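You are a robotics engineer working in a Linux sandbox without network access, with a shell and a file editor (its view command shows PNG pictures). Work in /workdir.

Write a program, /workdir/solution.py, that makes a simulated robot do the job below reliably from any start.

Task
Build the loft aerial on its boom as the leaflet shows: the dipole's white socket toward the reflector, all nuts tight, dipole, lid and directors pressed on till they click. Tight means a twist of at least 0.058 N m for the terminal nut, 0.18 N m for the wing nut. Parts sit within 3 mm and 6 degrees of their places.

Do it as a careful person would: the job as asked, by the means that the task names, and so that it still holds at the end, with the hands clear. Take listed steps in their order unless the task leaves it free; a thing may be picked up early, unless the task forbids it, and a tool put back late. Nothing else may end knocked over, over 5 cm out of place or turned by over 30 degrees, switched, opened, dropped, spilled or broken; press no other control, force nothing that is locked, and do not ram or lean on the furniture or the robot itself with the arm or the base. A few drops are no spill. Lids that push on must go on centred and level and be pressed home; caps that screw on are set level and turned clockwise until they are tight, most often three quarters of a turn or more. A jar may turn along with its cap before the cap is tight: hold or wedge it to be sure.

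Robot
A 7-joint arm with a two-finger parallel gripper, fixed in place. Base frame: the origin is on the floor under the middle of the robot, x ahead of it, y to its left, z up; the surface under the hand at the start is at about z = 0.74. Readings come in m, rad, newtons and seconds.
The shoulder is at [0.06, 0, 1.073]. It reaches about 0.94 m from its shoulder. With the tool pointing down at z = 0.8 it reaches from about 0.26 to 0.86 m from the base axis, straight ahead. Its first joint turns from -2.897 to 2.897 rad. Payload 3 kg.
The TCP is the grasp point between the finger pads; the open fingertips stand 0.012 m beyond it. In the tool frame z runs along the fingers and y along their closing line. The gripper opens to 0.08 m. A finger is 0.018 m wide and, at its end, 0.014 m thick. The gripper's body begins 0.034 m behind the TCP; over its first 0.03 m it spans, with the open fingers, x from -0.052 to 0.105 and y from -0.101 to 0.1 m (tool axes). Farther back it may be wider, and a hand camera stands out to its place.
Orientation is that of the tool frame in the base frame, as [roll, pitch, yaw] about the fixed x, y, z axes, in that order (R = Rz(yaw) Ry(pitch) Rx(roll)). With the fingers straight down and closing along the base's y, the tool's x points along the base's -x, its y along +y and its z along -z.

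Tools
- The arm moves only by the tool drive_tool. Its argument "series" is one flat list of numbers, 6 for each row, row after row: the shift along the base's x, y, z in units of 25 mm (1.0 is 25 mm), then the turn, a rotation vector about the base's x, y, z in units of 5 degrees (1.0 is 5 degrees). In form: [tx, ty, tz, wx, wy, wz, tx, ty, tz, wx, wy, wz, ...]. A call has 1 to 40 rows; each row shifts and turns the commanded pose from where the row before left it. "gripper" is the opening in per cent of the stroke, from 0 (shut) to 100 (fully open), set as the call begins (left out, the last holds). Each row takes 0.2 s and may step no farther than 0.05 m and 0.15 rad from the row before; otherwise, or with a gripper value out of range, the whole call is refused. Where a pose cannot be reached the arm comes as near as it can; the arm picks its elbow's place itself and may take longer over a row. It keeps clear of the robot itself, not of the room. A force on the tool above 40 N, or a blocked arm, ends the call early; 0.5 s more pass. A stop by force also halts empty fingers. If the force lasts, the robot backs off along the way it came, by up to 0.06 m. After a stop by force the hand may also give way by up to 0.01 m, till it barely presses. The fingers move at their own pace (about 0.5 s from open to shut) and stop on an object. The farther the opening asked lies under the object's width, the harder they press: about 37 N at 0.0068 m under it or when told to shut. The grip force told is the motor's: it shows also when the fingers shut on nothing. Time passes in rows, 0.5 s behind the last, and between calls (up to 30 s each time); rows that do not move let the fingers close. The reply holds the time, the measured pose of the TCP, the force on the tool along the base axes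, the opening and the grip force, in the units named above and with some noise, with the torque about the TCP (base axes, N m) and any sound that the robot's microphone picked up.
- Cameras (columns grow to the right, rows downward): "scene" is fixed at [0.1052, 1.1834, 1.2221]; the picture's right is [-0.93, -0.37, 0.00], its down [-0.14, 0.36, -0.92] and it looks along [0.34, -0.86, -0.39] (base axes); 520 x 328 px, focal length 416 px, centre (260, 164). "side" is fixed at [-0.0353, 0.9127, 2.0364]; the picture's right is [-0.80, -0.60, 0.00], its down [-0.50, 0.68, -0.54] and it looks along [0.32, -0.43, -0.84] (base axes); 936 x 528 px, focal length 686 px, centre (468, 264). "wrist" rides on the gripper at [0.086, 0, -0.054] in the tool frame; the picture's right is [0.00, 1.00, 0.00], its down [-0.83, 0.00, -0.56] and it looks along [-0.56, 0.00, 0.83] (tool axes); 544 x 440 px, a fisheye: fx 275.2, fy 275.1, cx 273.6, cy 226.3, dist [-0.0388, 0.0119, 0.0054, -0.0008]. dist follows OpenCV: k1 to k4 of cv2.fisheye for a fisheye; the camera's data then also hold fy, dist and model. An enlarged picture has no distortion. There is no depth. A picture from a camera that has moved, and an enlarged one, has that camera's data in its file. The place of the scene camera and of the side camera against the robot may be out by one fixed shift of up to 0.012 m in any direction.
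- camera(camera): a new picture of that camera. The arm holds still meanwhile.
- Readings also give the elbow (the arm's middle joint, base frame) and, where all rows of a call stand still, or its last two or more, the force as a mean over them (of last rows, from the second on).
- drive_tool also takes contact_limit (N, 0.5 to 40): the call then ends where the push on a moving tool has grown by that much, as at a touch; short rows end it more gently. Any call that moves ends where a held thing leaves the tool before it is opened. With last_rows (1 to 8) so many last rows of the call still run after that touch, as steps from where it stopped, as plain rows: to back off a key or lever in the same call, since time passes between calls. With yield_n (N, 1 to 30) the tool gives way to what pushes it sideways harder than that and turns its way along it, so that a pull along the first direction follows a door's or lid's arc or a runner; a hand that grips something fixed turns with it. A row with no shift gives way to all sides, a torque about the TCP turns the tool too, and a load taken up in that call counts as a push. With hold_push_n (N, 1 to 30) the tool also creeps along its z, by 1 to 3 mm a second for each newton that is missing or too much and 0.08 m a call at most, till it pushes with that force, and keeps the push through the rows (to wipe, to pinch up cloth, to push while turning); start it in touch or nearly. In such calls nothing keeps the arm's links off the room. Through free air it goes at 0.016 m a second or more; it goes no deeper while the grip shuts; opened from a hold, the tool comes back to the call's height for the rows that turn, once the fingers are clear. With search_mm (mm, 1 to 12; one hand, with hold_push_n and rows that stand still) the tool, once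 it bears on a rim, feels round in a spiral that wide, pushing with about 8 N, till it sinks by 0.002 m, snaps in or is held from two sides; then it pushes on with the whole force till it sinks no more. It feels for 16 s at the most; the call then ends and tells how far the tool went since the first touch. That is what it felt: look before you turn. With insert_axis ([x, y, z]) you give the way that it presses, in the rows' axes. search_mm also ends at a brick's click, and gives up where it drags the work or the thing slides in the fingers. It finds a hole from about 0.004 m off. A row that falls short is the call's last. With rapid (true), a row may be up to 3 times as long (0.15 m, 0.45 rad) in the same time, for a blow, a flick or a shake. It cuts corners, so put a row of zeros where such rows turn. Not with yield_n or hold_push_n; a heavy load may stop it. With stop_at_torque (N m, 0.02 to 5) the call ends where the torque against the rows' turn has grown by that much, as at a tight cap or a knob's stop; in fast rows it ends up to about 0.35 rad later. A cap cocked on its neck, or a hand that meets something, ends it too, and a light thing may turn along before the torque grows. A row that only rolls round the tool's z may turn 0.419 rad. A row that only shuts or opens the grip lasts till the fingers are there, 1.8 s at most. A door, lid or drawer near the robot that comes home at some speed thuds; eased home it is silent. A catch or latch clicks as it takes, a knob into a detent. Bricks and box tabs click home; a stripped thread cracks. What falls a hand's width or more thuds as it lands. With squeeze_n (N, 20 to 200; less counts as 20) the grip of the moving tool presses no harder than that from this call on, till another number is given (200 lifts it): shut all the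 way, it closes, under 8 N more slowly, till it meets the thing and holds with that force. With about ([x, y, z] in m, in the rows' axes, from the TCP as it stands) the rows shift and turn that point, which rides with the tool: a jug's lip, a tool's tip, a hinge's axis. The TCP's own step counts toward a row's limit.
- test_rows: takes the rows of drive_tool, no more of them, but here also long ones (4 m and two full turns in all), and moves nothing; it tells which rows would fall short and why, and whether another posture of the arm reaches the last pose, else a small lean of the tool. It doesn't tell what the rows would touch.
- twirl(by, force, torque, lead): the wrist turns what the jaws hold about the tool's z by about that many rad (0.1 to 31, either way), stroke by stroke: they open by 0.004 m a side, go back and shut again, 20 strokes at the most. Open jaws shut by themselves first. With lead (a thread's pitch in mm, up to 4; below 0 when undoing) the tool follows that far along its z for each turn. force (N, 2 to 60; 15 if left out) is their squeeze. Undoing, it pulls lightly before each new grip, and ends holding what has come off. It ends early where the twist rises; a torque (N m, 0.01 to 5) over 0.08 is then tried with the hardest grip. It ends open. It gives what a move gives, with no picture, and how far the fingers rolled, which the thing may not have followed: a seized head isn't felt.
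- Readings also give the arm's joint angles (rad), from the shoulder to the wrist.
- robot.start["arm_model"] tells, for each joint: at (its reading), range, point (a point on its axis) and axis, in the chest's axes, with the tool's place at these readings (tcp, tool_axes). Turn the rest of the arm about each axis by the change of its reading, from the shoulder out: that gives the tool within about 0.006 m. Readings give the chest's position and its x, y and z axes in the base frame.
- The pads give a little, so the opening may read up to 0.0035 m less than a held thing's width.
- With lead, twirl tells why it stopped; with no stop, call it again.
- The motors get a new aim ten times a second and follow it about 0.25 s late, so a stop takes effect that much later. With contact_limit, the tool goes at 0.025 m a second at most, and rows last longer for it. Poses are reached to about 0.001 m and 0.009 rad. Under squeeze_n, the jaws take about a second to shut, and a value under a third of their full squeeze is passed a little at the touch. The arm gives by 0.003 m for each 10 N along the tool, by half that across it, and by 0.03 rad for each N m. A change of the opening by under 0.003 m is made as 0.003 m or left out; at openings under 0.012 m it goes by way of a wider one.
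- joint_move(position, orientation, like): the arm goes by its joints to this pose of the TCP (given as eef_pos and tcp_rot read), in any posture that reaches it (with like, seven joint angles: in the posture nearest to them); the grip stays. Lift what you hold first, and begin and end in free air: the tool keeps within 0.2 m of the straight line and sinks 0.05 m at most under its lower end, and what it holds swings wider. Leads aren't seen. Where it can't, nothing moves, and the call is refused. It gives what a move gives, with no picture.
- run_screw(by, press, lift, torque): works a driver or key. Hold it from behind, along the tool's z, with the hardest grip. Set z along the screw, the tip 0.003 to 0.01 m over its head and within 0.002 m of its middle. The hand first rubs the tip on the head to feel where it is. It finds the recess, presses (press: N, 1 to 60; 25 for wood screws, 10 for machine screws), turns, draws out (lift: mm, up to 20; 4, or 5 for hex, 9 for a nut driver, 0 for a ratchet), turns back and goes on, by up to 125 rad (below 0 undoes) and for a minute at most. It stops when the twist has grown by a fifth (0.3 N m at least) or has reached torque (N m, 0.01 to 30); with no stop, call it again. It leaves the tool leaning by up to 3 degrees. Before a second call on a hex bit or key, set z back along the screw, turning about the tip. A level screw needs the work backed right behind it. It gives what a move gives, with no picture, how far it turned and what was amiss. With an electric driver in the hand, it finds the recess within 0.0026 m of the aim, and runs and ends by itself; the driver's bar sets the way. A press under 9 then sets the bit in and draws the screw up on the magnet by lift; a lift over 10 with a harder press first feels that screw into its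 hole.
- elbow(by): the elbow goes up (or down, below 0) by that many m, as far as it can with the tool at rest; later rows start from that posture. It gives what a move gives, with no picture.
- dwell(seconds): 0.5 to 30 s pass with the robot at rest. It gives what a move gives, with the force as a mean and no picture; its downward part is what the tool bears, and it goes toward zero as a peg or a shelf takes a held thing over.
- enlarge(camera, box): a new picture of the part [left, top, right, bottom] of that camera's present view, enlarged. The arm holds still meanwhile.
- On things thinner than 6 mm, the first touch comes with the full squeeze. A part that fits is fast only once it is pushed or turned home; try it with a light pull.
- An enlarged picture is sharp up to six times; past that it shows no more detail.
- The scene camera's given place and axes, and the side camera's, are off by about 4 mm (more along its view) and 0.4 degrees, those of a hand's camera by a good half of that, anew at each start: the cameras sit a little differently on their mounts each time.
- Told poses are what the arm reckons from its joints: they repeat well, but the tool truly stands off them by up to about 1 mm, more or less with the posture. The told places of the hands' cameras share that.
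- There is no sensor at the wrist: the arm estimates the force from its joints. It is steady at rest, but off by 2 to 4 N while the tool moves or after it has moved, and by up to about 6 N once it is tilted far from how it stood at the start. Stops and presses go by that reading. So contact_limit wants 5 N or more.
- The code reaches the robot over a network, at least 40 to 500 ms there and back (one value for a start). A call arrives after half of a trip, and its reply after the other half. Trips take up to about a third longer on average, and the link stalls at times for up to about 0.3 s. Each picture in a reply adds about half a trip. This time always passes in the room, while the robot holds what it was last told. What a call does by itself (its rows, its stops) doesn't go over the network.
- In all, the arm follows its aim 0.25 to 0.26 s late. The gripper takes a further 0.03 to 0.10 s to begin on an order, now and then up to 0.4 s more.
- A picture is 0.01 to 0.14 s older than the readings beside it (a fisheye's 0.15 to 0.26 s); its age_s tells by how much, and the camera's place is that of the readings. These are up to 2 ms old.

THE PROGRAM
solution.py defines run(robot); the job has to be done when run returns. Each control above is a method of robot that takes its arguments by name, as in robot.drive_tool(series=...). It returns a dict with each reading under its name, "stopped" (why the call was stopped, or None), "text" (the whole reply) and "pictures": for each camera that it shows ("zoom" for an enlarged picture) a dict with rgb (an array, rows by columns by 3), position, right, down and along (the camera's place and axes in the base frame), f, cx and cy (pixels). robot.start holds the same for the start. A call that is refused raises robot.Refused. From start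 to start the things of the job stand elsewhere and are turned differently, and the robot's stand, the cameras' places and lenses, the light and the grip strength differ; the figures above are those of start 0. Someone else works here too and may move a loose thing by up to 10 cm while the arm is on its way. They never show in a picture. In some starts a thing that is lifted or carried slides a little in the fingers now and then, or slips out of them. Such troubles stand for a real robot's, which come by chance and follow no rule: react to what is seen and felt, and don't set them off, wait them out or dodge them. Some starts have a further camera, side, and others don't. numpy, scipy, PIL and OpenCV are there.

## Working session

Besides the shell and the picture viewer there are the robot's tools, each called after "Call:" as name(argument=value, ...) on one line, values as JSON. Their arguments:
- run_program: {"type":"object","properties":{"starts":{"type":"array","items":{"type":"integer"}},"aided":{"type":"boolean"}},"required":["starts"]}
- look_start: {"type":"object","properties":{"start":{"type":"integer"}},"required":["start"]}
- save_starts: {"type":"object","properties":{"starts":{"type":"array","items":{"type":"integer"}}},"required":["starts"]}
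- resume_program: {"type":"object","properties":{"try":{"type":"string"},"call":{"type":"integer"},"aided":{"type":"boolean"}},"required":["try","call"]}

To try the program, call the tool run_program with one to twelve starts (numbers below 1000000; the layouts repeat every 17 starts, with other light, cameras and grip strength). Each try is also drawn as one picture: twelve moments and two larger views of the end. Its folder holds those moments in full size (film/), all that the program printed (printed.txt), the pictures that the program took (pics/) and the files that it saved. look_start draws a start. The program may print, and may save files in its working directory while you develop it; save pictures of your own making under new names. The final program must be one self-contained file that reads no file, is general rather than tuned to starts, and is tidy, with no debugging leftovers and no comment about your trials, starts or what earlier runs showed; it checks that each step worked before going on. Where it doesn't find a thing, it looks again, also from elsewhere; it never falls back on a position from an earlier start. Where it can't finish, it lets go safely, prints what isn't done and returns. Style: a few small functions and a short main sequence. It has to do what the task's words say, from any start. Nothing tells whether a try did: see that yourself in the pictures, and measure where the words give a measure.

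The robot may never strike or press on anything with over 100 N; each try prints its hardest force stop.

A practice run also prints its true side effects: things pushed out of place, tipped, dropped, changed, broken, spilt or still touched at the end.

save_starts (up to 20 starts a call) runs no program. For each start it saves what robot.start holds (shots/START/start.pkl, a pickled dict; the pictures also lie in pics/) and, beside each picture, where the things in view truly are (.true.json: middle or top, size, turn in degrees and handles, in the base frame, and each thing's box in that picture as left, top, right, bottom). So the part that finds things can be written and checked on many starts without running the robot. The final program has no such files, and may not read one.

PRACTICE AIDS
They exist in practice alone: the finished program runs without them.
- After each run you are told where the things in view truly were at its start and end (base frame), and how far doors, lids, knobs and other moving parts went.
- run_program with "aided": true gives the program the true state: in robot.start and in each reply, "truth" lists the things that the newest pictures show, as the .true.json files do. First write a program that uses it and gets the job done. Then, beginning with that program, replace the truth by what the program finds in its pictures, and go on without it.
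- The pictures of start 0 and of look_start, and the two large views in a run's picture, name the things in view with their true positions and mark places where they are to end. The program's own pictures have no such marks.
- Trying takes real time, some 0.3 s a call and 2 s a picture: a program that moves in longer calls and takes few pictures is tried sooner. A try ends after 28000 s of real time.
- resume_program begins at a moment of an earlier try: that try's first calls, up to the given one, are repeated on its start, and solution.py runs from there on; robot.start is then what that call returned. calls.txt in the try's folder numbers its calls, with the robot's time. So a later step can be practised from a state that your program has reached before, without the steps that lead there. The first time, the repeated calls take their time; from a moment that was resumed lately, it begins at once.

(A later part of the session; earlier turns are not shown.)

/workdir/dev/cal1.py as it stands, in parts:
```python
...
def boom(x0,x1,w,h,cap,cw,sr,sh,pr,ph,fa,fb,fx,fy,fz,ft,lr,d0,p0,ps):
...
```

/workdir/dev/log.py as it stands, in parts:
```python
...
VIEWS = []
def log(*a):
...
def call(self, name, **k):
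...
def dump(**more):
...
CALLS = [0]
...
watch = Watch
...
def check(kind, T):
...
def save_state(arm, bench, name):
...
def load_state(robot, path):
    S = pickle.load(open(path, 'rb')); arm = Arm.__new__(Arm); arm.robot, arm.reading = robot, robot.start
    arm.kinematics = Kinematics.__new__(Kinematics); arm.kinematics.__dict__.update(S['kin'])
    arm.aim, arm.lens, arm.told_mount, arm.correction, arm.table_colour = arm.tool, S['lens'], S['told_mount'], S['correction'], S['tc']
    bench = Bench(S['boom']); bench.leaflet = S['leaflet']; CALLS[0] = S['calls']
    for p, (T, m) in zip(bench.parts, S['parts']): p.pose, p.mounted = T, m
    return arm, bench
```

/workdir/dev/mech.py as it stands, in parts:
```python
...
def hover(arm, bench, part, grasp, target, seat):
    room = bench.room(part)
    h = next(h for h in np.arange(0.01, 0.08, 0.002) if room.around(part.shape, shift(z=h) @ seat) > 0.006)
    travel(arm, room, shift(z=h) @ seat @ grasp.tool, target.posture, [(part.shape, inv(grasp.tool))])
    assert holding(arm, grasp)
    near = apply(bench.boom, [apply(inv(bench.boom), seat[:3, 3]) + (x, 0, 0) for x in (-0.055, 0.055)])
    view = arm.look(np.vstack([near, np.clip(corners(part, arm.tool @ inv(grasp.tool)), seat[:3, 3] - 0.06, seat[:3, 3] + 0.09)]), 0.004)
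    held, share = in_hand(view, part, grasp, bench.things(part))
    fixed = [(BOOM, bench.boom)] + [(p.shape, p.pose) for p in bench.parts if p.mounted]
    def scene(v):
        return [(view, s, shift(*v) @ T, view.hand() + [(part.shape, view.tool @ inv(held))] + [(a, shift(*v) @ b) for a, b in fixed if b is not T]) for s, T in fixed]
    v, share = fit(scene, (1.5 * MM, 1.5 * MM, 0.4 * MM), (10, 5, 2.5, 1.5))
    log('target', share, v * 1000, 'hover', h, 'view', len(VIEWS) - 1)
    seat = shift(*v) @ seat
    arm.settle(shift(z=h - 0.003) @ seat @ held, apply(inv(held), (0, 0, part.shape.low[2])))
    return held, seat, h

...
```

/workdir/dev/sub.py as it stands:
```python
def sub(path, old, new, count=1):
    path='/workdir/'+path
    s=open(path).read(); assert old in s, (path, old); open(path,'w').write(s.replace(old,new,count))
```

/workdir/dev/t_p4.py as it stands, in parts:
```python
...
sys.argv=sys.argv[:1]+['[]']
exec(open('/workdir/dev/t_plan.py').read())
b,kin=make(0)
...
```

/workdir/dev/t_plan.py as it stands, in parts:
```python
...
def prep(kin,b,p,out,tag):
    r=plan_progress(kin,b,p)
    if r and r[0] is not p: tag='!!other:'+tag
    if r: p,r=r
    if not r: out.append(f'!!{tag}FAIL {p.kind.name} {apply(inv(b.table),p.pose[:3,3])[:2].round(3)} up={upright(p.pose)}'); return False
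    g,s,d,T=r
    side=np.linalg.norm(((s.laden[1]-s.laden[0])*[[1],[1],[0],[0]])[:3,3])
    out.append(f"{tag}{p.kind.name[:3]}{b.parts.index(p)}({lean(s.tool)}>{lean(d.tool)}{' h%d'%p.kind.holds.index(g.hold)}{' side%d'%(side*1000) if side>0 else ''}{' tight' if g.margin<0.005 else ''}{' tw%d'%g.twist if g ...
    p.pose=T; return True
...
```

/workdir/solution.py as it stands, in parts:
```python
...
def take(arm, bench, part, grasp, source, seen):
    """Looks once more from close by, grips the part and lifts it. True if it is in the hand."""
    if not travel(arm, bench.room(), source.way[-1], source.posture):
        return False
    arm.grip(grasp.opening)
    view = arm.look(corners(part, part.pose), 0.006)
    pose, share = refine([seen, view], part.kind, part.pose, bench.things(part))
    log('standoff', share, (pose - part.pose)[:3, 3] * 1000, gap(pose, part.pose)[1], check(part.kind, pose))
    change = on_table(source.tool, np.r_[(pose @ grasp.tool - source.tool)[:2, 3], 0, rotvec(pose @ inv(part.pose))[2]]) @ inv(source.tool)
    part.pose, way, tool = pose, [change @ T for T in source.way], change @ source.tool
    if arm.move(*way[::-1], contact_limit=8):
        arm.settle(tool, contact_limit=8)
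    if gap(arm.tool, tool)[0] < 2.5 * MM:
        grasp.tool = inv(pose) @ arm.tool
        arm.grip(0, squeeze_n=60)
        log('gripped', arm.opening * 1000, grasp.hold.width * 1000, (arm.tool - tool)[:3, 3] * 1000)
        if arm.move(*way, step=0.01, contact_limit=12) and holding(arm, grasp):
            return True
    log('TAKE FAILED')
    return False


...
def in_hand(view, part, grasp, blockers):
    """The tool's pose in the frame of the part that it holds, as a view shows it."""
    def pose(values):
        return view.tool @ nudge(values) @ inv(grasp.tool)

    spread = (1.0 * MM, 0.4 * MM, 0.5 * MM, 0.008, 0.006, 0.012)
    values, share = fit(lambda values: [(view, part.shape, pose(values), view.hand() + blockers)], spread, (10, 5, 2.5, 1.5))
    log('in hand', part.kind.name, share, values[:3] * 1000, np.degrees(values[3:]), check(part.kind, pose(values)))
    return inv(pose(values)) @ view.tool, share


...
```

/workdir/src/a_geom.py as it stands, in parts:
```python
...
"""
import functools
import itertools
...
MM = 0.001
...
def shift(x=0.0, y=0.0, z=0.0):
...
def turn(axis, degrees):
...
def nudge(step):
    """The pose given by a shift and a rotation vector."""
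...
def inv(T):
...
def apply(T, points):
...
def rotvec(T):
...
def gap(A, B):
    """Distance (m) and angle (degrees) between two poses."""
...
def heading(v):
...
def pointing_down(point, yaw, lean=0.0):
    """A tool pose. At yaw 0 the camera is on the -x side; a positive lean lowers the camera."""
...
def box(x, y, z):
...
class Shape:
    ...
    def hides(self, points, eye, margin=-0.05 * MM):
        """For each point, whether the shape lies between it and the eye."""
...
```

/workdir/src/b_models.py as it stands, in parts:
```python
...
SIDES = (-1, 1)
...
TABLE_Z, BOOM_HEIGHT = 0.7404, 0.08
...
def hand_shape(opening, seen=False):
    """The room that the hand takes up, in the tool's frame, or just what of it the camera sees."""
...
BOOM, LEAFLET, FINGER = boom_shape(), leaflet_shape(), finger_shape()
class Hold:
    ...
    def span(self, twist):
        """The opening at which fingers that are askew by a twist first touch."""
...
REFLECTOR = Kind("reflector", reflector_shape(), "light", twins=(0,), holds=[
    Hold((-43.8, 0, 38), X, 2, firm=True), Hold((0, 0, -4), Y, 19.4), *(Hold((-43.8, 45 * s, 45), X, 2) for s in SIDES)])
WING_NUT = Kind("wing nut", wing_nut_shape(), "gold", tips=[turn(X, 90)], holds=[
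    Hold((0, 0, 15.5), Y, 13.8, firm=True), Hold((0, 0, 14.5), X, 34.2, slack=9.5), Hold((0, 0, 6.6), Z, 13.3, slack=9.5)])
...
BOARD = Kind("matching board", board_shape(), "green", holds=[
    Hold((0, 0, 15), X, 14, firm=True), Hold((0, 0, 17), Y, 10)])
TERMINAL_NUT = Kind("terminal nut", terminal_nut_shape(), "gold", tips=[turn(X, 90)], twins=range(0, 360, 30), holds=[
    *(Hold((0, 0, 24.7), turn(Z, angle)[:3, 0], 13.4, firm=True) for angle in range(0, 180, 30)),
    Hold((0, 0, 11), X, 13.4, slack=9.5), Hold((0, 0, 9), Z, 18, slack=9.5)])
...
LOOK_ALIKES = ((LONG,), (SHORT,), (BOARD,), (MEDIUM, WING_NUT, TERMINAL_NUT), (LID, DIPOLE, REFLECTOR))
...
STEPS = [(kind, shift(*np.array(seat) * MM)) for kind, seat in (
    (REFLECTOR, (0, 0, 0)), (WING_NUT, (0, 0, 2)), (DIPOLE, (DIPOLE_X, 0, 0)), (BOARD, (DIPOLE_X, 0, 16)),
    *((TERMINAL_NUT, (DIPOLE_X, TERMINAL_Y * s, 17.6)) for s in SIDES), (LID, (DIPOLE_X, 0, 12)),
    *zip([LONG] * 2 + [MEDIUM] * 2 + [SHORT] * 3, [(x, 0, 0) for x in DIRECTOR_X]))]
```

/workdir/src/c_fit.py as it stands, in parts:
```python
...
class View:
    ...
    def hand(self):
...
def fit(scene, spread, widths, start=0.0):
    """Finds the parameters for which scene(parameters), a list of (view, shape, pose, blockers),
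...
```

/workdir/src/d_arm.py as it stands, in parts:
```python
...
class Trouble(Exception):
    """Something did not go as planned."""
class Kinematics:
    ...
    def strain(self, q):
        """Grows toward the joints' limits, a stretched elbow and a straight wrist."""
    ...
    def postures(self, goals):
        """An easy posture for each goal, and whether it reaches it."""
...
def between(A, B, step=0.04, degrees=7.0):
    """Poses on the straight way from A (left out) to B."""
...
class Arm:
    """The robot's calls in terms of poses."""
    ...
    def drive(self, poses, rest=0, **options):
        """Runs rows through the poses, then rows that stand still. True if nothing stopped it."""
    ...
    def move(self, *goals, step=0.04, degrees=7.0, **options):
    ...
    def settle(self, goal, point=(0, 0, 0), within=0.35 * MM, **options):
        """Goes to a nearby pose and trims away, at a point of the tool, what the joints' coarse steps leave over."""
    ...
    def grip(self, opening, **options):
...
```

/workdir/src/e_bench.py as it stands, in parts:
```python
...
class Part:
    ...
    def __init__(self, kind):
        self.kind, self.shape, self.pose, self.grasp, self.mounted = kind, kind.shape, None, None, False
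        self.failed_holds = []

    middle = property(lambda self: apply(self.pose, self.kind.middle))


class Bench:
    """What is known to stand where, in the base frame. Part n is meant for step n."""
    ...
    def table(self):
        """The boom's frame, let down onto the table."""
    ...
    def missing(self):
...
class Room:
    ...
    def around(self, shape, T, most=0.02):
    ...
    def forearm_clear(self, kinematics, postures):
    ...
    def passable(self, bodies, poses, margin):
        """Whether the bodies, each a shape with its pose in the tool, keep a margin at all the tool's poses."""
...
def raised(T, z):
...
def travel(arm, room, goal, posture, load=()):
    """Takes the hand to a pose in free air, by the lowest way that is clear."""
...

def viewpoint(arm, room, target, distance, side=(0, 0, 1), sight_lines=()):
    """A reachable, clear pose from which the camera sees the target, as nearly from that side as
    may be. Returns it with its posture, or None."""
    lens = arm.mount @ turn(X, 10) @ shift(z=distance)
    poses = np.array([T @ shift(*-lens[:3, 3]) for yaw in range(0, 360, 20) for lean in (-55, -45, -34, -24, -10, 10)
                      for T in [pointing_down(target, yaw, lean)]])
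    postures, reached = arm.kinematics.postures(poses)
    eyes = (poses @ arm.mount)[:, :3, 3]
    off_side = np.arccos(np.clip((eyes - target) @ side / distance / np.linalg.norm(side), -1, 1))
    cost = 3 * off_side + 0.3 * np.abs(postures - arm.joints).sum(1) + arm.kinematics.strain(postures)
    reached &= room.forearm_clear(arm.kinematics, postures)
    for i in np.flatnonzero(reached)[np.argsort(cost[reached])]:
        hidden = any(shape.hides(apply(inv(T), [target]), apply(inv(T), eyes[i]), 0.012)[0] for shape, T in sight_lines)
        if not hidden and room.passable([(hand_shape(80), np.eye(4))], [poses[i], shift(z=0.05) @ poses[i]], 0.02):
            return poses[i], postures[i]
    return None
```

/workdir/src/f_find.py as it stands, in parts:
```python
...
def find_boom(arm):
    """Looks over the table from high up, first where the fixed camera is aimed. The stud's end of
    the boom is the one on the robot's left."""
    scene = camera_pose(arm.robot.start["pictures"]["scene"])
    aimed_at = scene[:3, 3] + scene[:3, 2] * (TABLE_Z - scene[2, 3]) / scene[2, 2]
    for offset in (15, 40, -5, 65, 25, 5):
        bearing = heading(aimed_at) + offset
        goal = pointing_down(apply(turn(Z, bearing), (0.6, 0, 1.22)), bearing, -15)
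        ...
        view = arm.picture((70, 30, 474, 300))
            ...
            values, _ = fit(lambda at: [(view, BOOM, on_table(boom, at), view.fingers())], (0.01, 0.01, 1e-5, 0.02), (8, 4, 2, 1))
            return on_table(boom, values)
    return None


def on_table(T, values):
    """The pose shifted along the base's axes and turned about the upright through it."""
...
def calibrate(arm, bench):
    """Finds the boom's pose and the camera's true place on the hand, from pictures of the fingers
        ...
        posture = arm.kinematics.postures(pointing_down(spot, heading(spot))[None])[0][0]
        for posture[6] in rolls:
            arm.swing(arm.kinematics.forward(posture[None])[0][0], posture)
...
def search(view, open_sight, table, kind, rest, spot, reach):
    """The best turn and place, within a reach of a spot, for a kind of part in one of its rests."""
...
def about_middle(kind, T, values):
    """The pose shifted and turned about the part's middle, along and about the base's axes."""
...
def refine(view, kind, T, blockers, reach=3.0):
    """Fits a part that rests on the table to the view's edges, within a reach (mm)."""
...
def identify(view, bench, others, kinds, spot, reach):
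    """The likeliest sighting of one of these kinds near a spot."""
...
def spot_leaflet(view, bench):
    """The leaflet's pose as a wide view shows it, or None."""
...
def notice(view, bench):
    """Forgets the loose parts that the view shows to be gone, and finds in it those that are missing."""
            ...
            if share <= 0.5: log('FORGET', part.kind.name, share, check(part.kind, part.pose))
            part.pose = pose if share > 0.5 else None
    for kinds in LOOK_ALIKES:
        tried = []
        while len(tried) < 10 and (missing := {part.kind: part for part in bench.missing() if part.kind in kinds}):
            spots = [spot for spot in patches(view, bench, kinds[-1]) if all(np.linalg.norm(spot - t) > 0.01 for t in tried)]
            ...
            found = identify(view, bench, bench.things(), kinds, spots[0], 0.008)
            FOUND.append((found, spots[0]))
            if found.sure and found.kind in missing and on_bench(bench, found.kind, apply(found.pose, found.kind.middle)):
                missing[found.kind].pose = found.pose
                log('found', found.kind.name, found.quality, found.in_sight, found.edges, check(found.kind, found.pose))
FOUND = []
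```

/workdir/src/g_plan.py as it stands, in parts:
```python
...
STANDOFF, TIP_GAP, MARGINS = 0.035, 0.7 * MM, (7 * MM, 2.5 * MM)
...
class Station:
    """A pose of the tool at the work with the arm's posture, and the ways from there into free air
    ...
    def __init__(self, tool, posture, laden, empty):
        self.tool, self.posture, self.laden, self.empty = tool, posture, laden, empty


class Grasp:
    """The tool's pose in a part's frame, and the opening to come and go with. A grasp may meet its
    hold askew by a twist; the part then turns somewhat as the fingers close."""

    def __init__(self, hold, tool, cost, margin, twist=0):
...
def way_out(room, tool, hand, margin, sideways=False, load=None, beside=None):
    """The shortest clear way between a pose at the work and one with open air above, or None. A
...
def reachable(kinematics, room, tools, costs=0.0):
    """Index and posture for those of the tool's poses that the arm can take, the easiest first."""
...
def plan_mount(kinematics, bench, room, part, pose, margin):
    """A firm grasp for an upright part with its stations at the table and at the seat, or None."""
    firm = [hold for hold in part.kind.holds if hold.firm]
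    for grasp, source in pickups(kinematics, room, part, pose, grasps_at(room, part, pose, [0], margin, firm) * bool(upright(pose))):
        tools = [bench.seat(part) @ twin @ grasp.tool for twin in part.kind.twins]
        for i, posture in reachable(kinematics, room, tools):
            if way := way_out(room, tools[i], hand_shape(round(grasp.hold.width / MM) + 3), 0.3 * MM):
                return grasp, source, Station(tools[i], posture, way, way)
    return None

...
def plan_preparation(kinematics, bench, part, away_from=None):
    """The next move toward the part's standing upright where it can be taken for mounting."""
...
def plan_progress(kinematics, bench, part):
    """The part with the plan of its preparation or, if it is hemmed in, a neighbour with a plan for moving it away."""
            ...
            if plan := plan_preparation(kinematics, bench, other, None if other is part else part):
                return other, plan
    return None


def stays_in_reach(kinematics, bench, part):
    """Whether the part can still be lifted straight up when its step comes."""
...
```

```bash
cd /workdir; cat > src/h_handle.py <<'E'


# ---------------------------------------------------------------- looking for parts

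def look_at(arm, bench, spot, reach, distance, side=Z, part=None):
    """A picture of a spot's surroundings, taken from a side given in the boom's axes."""
    room = bench.room()
    travel(arm, room, *viewpoint(arm, room, spot, distance, bench.table[:3, :3] @ side, bench.things(part)))
    return arm.look(spot, reach)


def find_leaflet(arm, bench):
    for side in ((0, -0.5, 1), (-0.4, -0.4, 1), (0.4, -0.4, 1), (0, -0.2, 1)):
        view = look_at(arm, bench, apply(bench.table, (0.2, 0.2, 0.08)), 0.33, 0.55, side)
        if (pose := spot_leaflet(view, bench)) is not None:
            return pose
    raise Trouble("the leaflet was not found")


def survey(arm, bench, wanted, near=None):
    """Looks for the wanted parts: round a spot, then over the whole table from above, then from the sides."""
    slants = ((0, -0.6, 1), (0.5, 0.3, 1), (-0.5, 0.3, 1))
    looks = [(near, 0.17, 0.33, side) for side in (Z, *slants) if near is not None]
    looks += [(apply(bench.table, (x, y, 0)), 0.24, 0.45, Z)
              for x, y in ((0.55, -0.05), (0.55, 0.17), (0.2, 0.12), (0.2, -0.07), (-0.15, -0.05), (-0.17, 0.17))]
    looks += [(apply(bench.table, (x, y, 0)), 0.17, 0.33, side)
              for side in slants for x in (-0.25, -0.02, 0.2, 0.42, 0.65) for y in (-0.08, 0.14)]
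    for look in looks:
        if all(part.pose is not None for part in wanted):
            return
        view = look_at(arm, bench, *look)
        notice(view, bench)
        log('survey', len(VIEWS) - 1, 'missing', [part.kind.name for part in bench.missing()])


def locate(arm, bench, part):
    """Measures a loose part from close by, and looks for it if it is not where it was."""
    kind = part.kind
    for side in (Z, (0, -0.5, 1), (0.4, 0.3, 1), (-0.4, 0.3, 1)):
        if part.pose is None:
            survey(arm, bench, [part], part.last_spot)
        if part.pose is None:
            break
        view = look_at(arm, bench, part.middle, kind.radius + 0.03, 0.17 + kind.radius, side, part)
        alike = next(kinds for kinds in LOOK_ALIKES if kind in kinds)
        found = identify(view, bench, bench.things(part), alike, part.middle, 0.02)
        log('locate', len(VIEWS) - 1, kind.name, 'as', found.kind.name, found.sure, 'q', found.quality, 'sight', found.in_sight, 'edges', found.edges, 'moved', np.linalg.norm(apply(found.pose, found.kind.middle) - part.middle) * 1000, 'up', found.pose[2, 2], check(found.kind, found.pose))
        if found.sure and found.kind is kind:
            part.pose = found.pose
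            return
        part.lose(part.middle)
        notice(view, bench)
    raise Trouble(f"the {kind.name} was not found")


def corners(part, pose):
    return apply(pose, box(*zip(part.shape.low, part.shape.high)))


# ---------------------------------------------------------------- taking and putting down

def holding(arm, grasp):
    return max(0.3 * MM, grasp.hold.width - 4.5 * MM) < arm.opening < grasp.hold.span(grasp.twist) + 2 * MM


def take(arm, bench, part, grasp, source):
    """Looks at the part once more from just above, grips it and lifts it."""
    arm.grip(grasp.opening)
    travel(arm, bench.room(), source.empty[-1], source.posture)
    pose, share = refine(arm.look(corners(part, part.pose), 0.006), part.kind, part.pose, bench.things(part))
    log('standoff', len(VIEWS) - 1, share, (pose - part.pose)[:3, 3] * 1000, gap(pose, part.pose)[1], check(part.kind, pose))
    if share < 0.4:
        raise Trouble(f"the {part.kind.name} is not where it was")
    source.follow(np.r_[(pose @ grasp.tool - source.tool)[:2, 3], 0, rotvec(pose @ inv(part.pose))[2]])
    part.pose = pose
    part.failed_holds.append(grasp.hold)
    if arm.move(*source.empty[-2::-1], contact_limit=8):
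        arm.settle(source.tool, contact_limit=8)
    if gap(arm.tool, source.tool)[0] > 2.5 * MM:
        arm.move(*source.empty[1:], contact_limit=12)
        raise Trouble(f"the fingers were stopped short of the {part.kind.name}")
    grasp.tool = inv(pose) @ arm.tool
    arm.grip(0, squeeze_n=60)
    log('gripped', arm.opening * 1000, grasp.hold.width * 1000, (arm.tool - source.tool)[:3, 3] * 1000)
    if not holding(arm, grasp):
        let_go(arm, part, grasp, source, pose)
        raise Trouble(f"the grip on the {part.kind.name} missed")
    part.grasp, part.source = grasp, source
    if not arm.move(*source.laden, step=0.01, contact_limit=12) or not holding(arm, grasp):
        raise Trouble(f"the {part.kind.name} did not come up with the hand")
    part.failed_holds.pop()


def let_go(arm, part, grasp, station, pose):
    arm.grip(grasp.opening)
    part.pose, part.grasp = pose, None
    back = inv(station.tool) @ arm.tool
    arm.move(*(T @ back for T in station.empty[1:]), contact_limit=12)


def carry(arm, bench, part, goal, posture):
    travel(arm, bench.room(part), goal, posture, [(part.shape, inv(part.grasp.tool))])
    if not holding(arm, part.grasp):
        raise Trouble(f"the {part.kind.name} has left the fingers")


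def lower(arm, station):
    """Lowers what the hand holds to a station at the table, and tells how far short of it it stopped."""
    if arm.move(*station.laden[-2::-1], contact_limit=8):
        arm.move(station.tool, step=0.002, contact_limit=6)
    log('down', (arm.tool - station.tool)[:3, 3] * 1000)
    return gap(arm.tool, station.tool)[0]


def prepare(arm, bench, part):
    """Makes one move toward the part's standing upright where it can be taken for mounting."""
    moved, plan = plan_progress(arm.kinematics, bench, part)
    if moved is not part:
        locate(arm, bench, moved)
        plan = plan_preparation(arm.kinematics, bench, moved, part)
    if not plan:
        raise Trouble(f"the hand cannot get at the {part.kind.name}")
    grasp, source, target, settled = plan
    log('PREP', moved.kind.name, 'hold', moved.kind.holds.index(grasp.hold), 'twist', grasp.twist, 'margin', grasp.margin, 'lean', np.degrees(np.arcsin(-source.tool[2, 0])), np.degrees(np.arcsin(-target.tool[2, 0])), 'to', apply(inv(bench.table), settled[:3, 3])[:2])
    take(arm, bench, moved, grasp, source)
    carry(arm, bench, moved, target.laden[-1], target.posture)
    if lower(arm, target) > 0.012:
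        raise Trouble(f"something is in the way of the {moved.kind.name}")
    let_go(arm, moved, grasp, target, settled)


def recover(arm, bench):
    """Gets the hand free and empty after trouble. A part that it still holds goes back to where it was taken."""
    part, spot = next((part for part in bench.parts if part.grasp), None), arm.tool[:3, 3]
    if part and arm.opening > 0.3 * MM:
        arm.move(raised(arm.aim, min(arm.aim[2, 3] + 0.04, bench.boom[2, 3] + 0.08)), contact_limit=15)
        travel(arm, bench.room(part), part.source.laden[-1], part.source.posture, [(part.shape, inv(part.grasp.tool))])
        lower(arm, part.source)
        let_go(arm, part, part.grasp, part.source, part.pose)
    elif part:
        arm.grip(part.grasp.opening)
        part.lose(np.r_[spot[:2], bench.table[2, 3]])
    arm.move(shift(z=0.04) @ arm.aim, contact_limit=15)
E
cat > src/i_mount.py <<'E'


# ---------------------------------------------------------------- mounting

def in_hand(view, part, blockers):
    """The tool's pose in the frame of the part that it holds, as a view shows it."""
    def pose(values):
        return view.tool @ nudge(values) @ inv(part.grasp.tool)

    spread = (1.0 * MM, 0.4 * MM, 0.5 * MM, 0.008, 0.006, 0.012)
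    values, share = fit(lambda at: [(view, part.shape, pose(at), view.hand() + blockers)], spread, (1.5, 0.8, 0.4, 0.2))
    log('in hand', len(VIEWS) - 1, part.kind.name, share, values[:3] * 1000, np.degrees(values[3:]), check(part.kind, pose(values)))
    return inv(pose(values)) @ view.tool, share


def seat_offset(view, bench, part):
    """How far sideways the boom and what is on it appear from where they are reckoned to be."""
    fixed = [(BOOM, bench.boom)] + [(other.shape, other.pose) for other in bench.parts if other.mounted]
    front = view.hand() + [(part.shape, view.tool @ inv(part.grasp.tool))]

    def scene(values):
        things = [(shape, shift(*values) @ T) for shape, T in fixed]
        return [(view, *thing, front + [other for other in things if other is not thing]) for thing in things]

    values, share = fit(scene, (1.5 * MM, 1.5 * MM, 0.4 * MM), (1.5, 0.8, 0.4, 0.2))
    log('seat', share, values * 1000)
    return shift(*values[:2])


def line_up(arm, bench, part, target):
    """Carries the part to above its seat, measures both there and lines them up. Returns the seat's pose."""
    room, seat = bench.room(part), target.seat
    clear = next(z for z in np.arange(0.01, 0.08, 0.002) if room.around(part.shape, shift(z=z) @ seat) > 0.006)
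    carry(arm, bench, part, shift(z=clear) @ seat @ part.grasp.tool, target.posture)
    stretch = [seat[:3, 3] + 0.055 * s * bench.boom[:3, 0] for s in SIDES]
    body = np.clip(corners(part, arm.tool @ inv(part.grasp.tool)), seat[:3, 3] - 0.06, seat[:3, 3] + 0.09)
    view = arm.look(np.vstack([stretch, body]), 0.004)
    held, share = in_hand(view, part, bench.things(part))
    if share < 0.4 or gap(held, part.grasp.tool)[1] > 5:
        raise Trouble(f"the {part.kind.name} has shifted in the fingers")
    part.grasp.tool = held
    seat = seat_offset(view, bench, part) @ seat
    point = apply(inv(held), (0, 0, 0))
    for z in sorted({clear - 0.003, min(clear - 0.003, 0.015)}, reverse=True):
        if not arm.settle(shift(z=z) @ seat @ held, point, contact_limit=8):
            raise Trouble(f"the {part.kind.name} met something on its way down")
    return seat


def height(arm, part, seat):
    log('   where', (inv(seat) @ arm.tool @ inv(part.grasp.tool))[:3, 3] * 1000)
    return (arm.tool @ inv(part.grasp.tool) - seat)[2, 3]


def feel_in(arm, push):
    arm.drive([], rest=5, hold_push_n=push, search_mm=3)


def lower_home(arm, part, seat):
    """Lets a part down over its studs."""
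    for _ in range(3):
        arm.move(shift(z=-height(arm, part, seat) - 3 * MM) @ arm.aim, step=0.003, contact_limit=6)
        if height(arm, part, seat) < 3.5 * MM:
            return
        feel_in(arm, 10)
    raise Trouble(f"the {part.kind.name} does not go over its stud")


def press_on(arm, part, seat):
    """Presses a part on till it clicks."""
    snaps = arm.snaps
    for push in (25, 30, 30):
        feel_in(arm, push)
        if height(arm, part, seat) < 4 * MM and arm.snaps > snaps:
            return
    raise Trouble(f"the {part.kind.name} did not click")


def set_on_thread(arm, part, seat):
    feel_in(arm, 6)
    if not 2.5 * MM < height(arm, part, seat) < 8.5 * MM:
        raise Trouble(f"the {part.kind.name} missed its stud")


def rolled(T, degrees, step):
    return [T @ turn(Z, angle) for angle in np.linspace(0, degrees, int(abs(degrees) / step) + 2)[1:]]


def stroke(arm, end):
    """Rolls the hand on to an end pose. True if the nut stops it twice at the same place."""
    def left():
        return (heading(arm.aim[:3, 0]) - heading(end[:3, 0]) + 60) % 360 - 60

    stopped_at = np.inf
    while not arm.drive(rolled(end @ turn(Z, -left()), left(), 5.5), stop_at_torque=0.45):
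        log('   torque stop at', left())
        if stopped_at - left() < 12:
            return True
        stopped_at = left()
        arm.drive(rolled(arm.aim, -10, 5))
    return False


def screw_on_wing_nut(arm, part, seat):
    """Starts the nut in the grip, then turns it by its wings with half-open fingers, stroke by stroke."""
    set_on_thread(arm, part, seat)
    arm.drive(rolled(arm.aim, min(200, np.degrees(arm.kinematics.high[6] - 0.35 - arm.joints[6])), 12), hold_push_n=4)
    end = pointing_down(apply(seat, (0, 0, 0.019)), heading(-arm.tool[:3, 0]))
    arm.grip(0.02)
    part.grasp, part.pose, back = None, seat, 180
    for count in range(24):
        above = shift(z=0.022) @ end
        left = (heading(arm.aim[:3, 0]) - heading(end[:3, 0]) + 60) % 360 - 60
        arm.drive(between(arm.aim, above @ turn(Z, -left), 0.012) + rolled(above @ turn(Z, -left), left - back, 22))
        if not arm.move(end @ turn(Z, -back), step=0.01, contact_limit=8):
            back = 40 + (back - 100) % 180
        elif stroke(arm, end):
            log('   tight after', count + 1)
            return
        else:
            back = 220
    raise Trouble("the wing nut did not come tight")


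def screw_on_terminal_nut(arm, part, seat):
    """Twirls the nut down till the twist stops it twice at the same place."""
    set_on_thread(arm, part, seat)
    part.grasp, part.pose, turned = None, seat, 0.0
    for _ in range(8):
        reading = arm.call("twirl", by=20, force=20, torque=0.08, lead=0.65 * (turned < 42))
        roll = abs(float(re.search(r"fingers rolled: (\S+)", reading["text"])[1]))
        turned += roll
        if "twist" in (reading["stopped"] or "") and roll < 0.3:
            arm.call("twirl", by=0.5, force=20, torque=0.11)
            return
    raise Trouble("the terminal nut did not come tight")


FASTENERS = {REFLECTOR: lower_home, BOARD: lower_home, WING_NUT: screw_on_wing_nut, TERMINAL_NUT: screw_on_terminal_nut}


def release(arm, bench, part):
    """Opens the fingers as far as there is room, if they are still shut, and lifts the hand."""
    if part.grasp:
        width, room = round(part.grasp.hold.width / MM), bench.room(part)
        openings = [w for w in (width + 12, width + 8) if w <= 80 and room.around(hand_shape(w), arm.tool) > 1.5 * MM]
        arm.grip((openings + [width + 4])[0] * MM)
    part.grasp = None
    arm.move(shift(z=0.045) @ arm.aim, step=0.01, contact_limit=12)


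def seated(view, bench, part, seat):
    """Whether the view shows the part on its seat."""
    kind, blockers = part.kind, view.hand() + bench.things(part)
    spin = 1.0 if kind is WING_NUT else 0.02
    values, share = fit(lambda at: [(view, part.shape, about_middle(kind, seat, at), blockers)],
                        (1.5 * MM,) * 3 + (0.02, 0.02, spin), (1.5, 0.8, 0.4, 0.3))
    log('seated', len(VIEWS) - 1, kind.name, share, values[:3] * 1000, np.degrees(values[3:]), check(kind, seat))
    return share > 0.4 and np.linalg.norm(values[:3]) < 3.5 * MM


def mount(arm, bench, part, grasp, source, target):
    log('MOUNT', part.kind.name, 'hold', part.kind.holds.index(grasp.hold), 'margin', grasp.margin, 'q7', target.posture[6])
    take(arm, bench, part, grasp, source)
    seat = line_up(arm, bench, part, target)
    FASTENERS.get(part.kind, press_on)(arm, part, seat)
    release(arm, bench, part)
    seat = bench.seat(part)
    if part.kind is WING_NUT:
        seat = seat @ turn(Z, heading(arm.tool[:3, 0]) - heading(seat[:3, 0]) + 42)
    part.pose, part.mounted = seat, True
    seated(arm.look(corners(part, seat)), bench, part, seat)
E
cat > src/j_main.py <<'E'


# ---------------------------------------------------------------- the job

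def advance(arm, bench, part):
    """Mounts the part if it stands ready, else makes one move toward that."""
    locate(arm, bench, part)
    room = bench.room(part)
    for margin in MARGINS:
        if plan := plan_mount(arm.kinematics, bench, room, part, part.pose, margin):
            return mount(arm, bench, part, *plan)
    return prepare(arm, bench, part)


def rescue(arm, bench, part):
    """Moves a part out of the way of what is yet to be mounted."""
    locate(arm, bench, part)
    if not stays_in_reach(arm.kinematics, bench, part):
        prepare(arm, bench, part)


def attempt(action, arm, bench, part):
    try:
        action(arm, bench, part)
    except Trouble as trouble:
        print(f"Starting again: {trouble}.")
        log('TROUBLE', trouble)
        for _ in range(3):
            with contextlib.suppress(Trouble):
                return recover(arm, bench)


def do_step(arm, bench, part):
    for later in bench.parts[bench.parts.index(part) + 1:]:
        for _ in range(3):
            if later.pose is not None and not stays_in_reach(arm.kinematics, bench, later):
                attempt(rescue, arm, bench, later)
    for _ in range(12):
        attempt(advance, arm, bench, part)
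        if part.mounted:
            return
    raise Trouble(f"the {part.kind.name} could not be mounted")


def look_round(arm):
    """Finds the boom, the leaflet and the parts."""
    bench = Bench(find_boom(arm))
    calibrate(arm, bench)
    bench.leaflet = find_leaflet(arm, bench)
    survey(arm, bench, bench.parts)
    return bench


def run(robot):
    arm, done = Arm(robot), 0
    try:
        bench = look_round(arm)
        for part in bench.parts:
            do_step(arm, bench, part)
            done += 1
        print("The aerial is built.")
    except Trouble as trouble:
        print(f"Stopped: {trouble}. Not mounted: {', '.join(kind.name for kind, _ in STEPS[done:])}.")
    with contextlib.suppress(Trouble):
        arm.move(raised(arm.aim, TABLE_Z + 0.25), contact_limit=15)
        arm.grip(0.08)
E
python3 - <<'E'
exec(open('dev/sub.py').read())
sub('src/a_geom.py','import functools','import contextlib\nimport functools')
sub('src/e_bench.py','''        self.failed_holds = []

    middle = property(lambda self: apply(self.pose, self.kind.middle))
''','''        self.failed_holds, self.source, self.last_spot = [], None, None

    middle = property(lambda self: apply(self.pose, self.kind.middle))

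    def lose(self, spot):
        self.pose, self.grasp, self.last_spot = None, None, spot
''')
sub('src/e_bench.py','''def viewpoint(arm, room, target, distance, side=(0, 0, 1), sight_lines=()):
    """A reachable, clear pose from which the camera sees the target, as nearly from that side as
    may be. Returns it with its posture, or None."""
''','''def viewpoint(arm, room, target, distance, side, blockers):
    """A reachable, clear pose from which the camera sees the target, as nearly from that side as
    may be, with its posture."""
''')
s=open('src/e_bench.py').read()
a=s.index("    cost = 3 * off_side")
s=s[:a]+'''    cost = 3 * off_side + 0.3 * np.abs(postures - arm.joints).sum(1) + arm.kinematics.strain(postures)
    for shape, T in blockers:
        if np.linalg.norm(apply(T, shape.corners) - target, axis=1).min() < 0.3:
            cost += [3 * shape.hides(apply(inv(T), [target]), apply(inv(T), eye), 0.012)[0] for eye in eyes]
    reached &= room.forearm_clear(arm.kinematics, postures)
    for i in np.flatnonzero(reached)[np.argsort(cost[reached])]:
        if room.passable([(hand_shape(80), np.eye(4))], [poses[i], shift(z=0.05) @ poses[i]], 0.02):
            return poses[i], postures[i]
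    raise Trouble("the camera cannot get a sight of the place")
'''
open('src/e_bench.py','w').write(s)
sub('src/f_find.py','''            return on_table(boom, values)
    return None
''','''            return on_table(boom, values)
    raise Trouble("the boom was not found")
''')
sub('src/f_find.py','''            part.pose = pose if share > 0.5 else None
''','''            part.pose = pose
            if share <= 0.5:
                part.lose(part.middle)
''')
sub('src/f_find.py','''            FOUND.append((found, spots[0]))
''','''            log('   try', found.kind.name, found.sure, found.quality, found.in_sight, found.edges, apply(inv(bench.table), spots[0])[:2])
''')
sub('src/f_find.py','FOUND = []\n','')
sub('src/g_plan.py','''        self.tool, self.posture, self.laden, self.empty = tool, posture, laden, empty
''','''        self.tool, self.posture, self.laden, self.empty = tool, posture, laden, empty

    def follow(self, values):
        """Shifts and turns the station along with its part."""
        change = on_table(self.tool, values) @ inv(self.tool)
        self.tool, self.laden, self.empty = change @ self.tool, change @ self.laden, change @ self.empty
''')
sub('src/g_plan.py','''        tools = [bench.seat(part) @ twin @ grasp.tool for twin in part.kind.twins]
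        for i, posture in reachable(kinematics, room, tools):
            if way := way_out(room, tools[i], hand_shape(round(grasp.hold.width / MM) + 3), 0.3 * MM):
                return grasp, source, Station(tools[i], posture, way, way)
''','''        seats = bench.seat(part) @ part.kind.twins
        for i, posture in sorted(reachable(kinematics, room, seats @ grasp.tool), key=lambda found: abs(found[1][6] + 1.3)):
            if way_out(room, seats[i] @ grasp.tool, hand_shape(round(grasp.hold.width / MM) + 3), 0.3 * MM):
                return grasp, source, seats[i], posture
''')
sub('src/g_plan.py','''"""A firm grasp for an upright part with its stations at the table and at the seat, or None."""''','''"""A firm grasp for an upright part with its station at the table, and its pose on the seat with
    the arm's posture there; or None."""''')
sub('src/g_plan.py','''                return other, plan
    return None
''','''                return other, plan
    return part, None
''')
sub('src/i_mount.py','''def line_up(arm, bench, part, target):''','''def line_up(arm, bench, part, seat, posture):''')
sub('src/i_mount.py','''room, seat = bench.room(part), target.seat''','''room = bench.room(part)''')
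sub('src/i_mount.py','''part.grasp.tool, target.posture)''','''part.grasp.tool, posture)''')
sub('src/i_mount.py','''def mount(arm, bench, part, grasp, source, target):''','''def mount(arm, bench, part, grasp, source, seat, posture):''')
sub('src/i_mount.py','''target.posture[6]''','''posture[6]''')
sub('src/i_mount.py','''line_up(arm, bench, part, target)''','''line_up(arm, bench, part, seat, posture)''')
sub('dev/t_plan.py','''    if r and r[0] is not p: tag='!!other:'+tag
    if r: p,r=r
''','''    if r[0] is not p: tag='!!other:'+tag
    p,r=r
''')
sub('dev/log.py','''    bench = Bench(S['boom'])''','''    arm.snaps = 0
    bench = Bench(S['boom'])''')
E
cat > dev/main.py <<'E'
_run, _do_step = run, do_step
def do_step(arm, bench, part):
    k = bench.parts.index(part)
    save_state(arm, bench, f's{k}'); log('==== STEP', k, part.kind.name, 't', arm.reading['time'])
    _do_step(arm, bench, part)
def run(robot):
    robot = watch(robot)
    try:
        _run(robot)
    except Exception:
        log(traceback.format_exc()); print('EXCEPTION')
    log('END calls', CALLS[0])
    dump()
E
dev/build.sh dev/log.py dev/main.py; timeout 100 python3 dev/t_plan.py "[1]" v; df -h /workdir | tail -1; du -sh runs
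```

```text
1679 solution.py
1 True 14 5 early:dip2(-50>-50 h10) early:mat3(-18>-18 h0) early:lid6(-50>-50 h1 side19 tight) early:blu13(30>-52 h2 tight) ref0(16>16 h0) win1(34>-49 h1) ter4(-52>34 h6) ter5(34>-48 h6) red8(0>0 h6 side29) red8(-52>34 h2) yel9(0>0 h4) yel9(-52>34 h2) yel10(34>-52 h2 tight) blu11(-52>34 h2)
/dev/vda        252G  2.4G   79G   3% /
844M	runs
```

Call:
run_program(starts=[222], aided=true)

```text
start 222: the program ran to its end; ended at 2263 s after 990 calls; force stops 0; side effects: none; picture: runs/026_start222/film.png
truly, at the start (base frame, m): matching board middle [0.354, 0.51, 0.747], turned -43.0 degrees; reflector screen middle [0.107, 0.833, 0.785], turned 136.0 degrees; long director middle [0.54, 0.386, 0.75], turned 156.0 degrees; long director middle [0.695, 0.307, 0.754], turned 51.0 degrees; medium director middle [0.559, 0.245, 0.75], turned -46.0 degrees; medium director middle [0.702, 0.45, 0.75], turned -142.0 degrees; short director middle [0.468, 0.114, 0.754], turned 60.0 degrees; short director middle [0.63, 0.173, 0.75], turned 62.0 degrees; short director middle [0.296, 0.388, 0.75], turned -90.0 degrees; folded dipole middle [0.166, 0.715, 0.758], turned 126.0 degrees; terminal nut middle [0.378, 0.212, 0.747], turned -96.0 degrees; terminal nut middle [0.289, 0.267, 0.747], turned 10.0 degrees; junction lid middle [0.29, 0.61, 0.755], turned -176.0 degrees; wing nut middle [0.101, 0.451, 0.747], turned 52.0 degrees; aerial leaflet middle [0.524, 0.722, 0.873], turned -45.0 degrees
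truly, at the end (base frame, m): matching board middle [0.236, 0.569, 0.843], turned -45.0 degrees; reflector screen middle [0.171, 0.635, 0.825], turned -45.0 degrees; long director middle [0.279, 0.527, 0.823], turned -45.0 degrees; long director middle [0.315, 0.491, 0.823], turned 136.0 degrees; medium director middle [0.35, 0.456, 0.823], turned -45.0 degrees; medium director middle [0.385, 0.421, 0.823], turned 135.0 degrees; short director middle [0.421, 0.385, 0.823], turned -45.0 degrees; short director middle [0.456, 0.35, 0.823], turned 134.0 degrees; short director middle [0.491, 0.315, 0.823], turned 135.0 degrees; folded dipole middle [0.232, 0.574, 0.826], turned -45.0 degrees; terminal nut middle [0.223, 0.556, 0.847], turned 114.0 degrees; terminal nut middle [0.25, 0.583, 0.847], turned -105.0 degrees; junction lid middle [0.237, 0.569, 0.847], turned -46.0 degrees; wing nut middle [0.18, 0.626, 0.832], turned -106.0 degrees; aerial leaflet middle [0.524, 0.722, 0.873], turned -45.0 degrees
Starting again: the reflector met something on its way down.
Starting again: the terminal nut has shifted in the fingers.
Starting again: the terminal nut has shifted in the fingers.
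Starting again: the terminal nut is not where it was.
Starting again: the terminal nut has shifted in the fingers.
Starting again: the terminal nut has shifted in the fingers.
The aerial is built.
```

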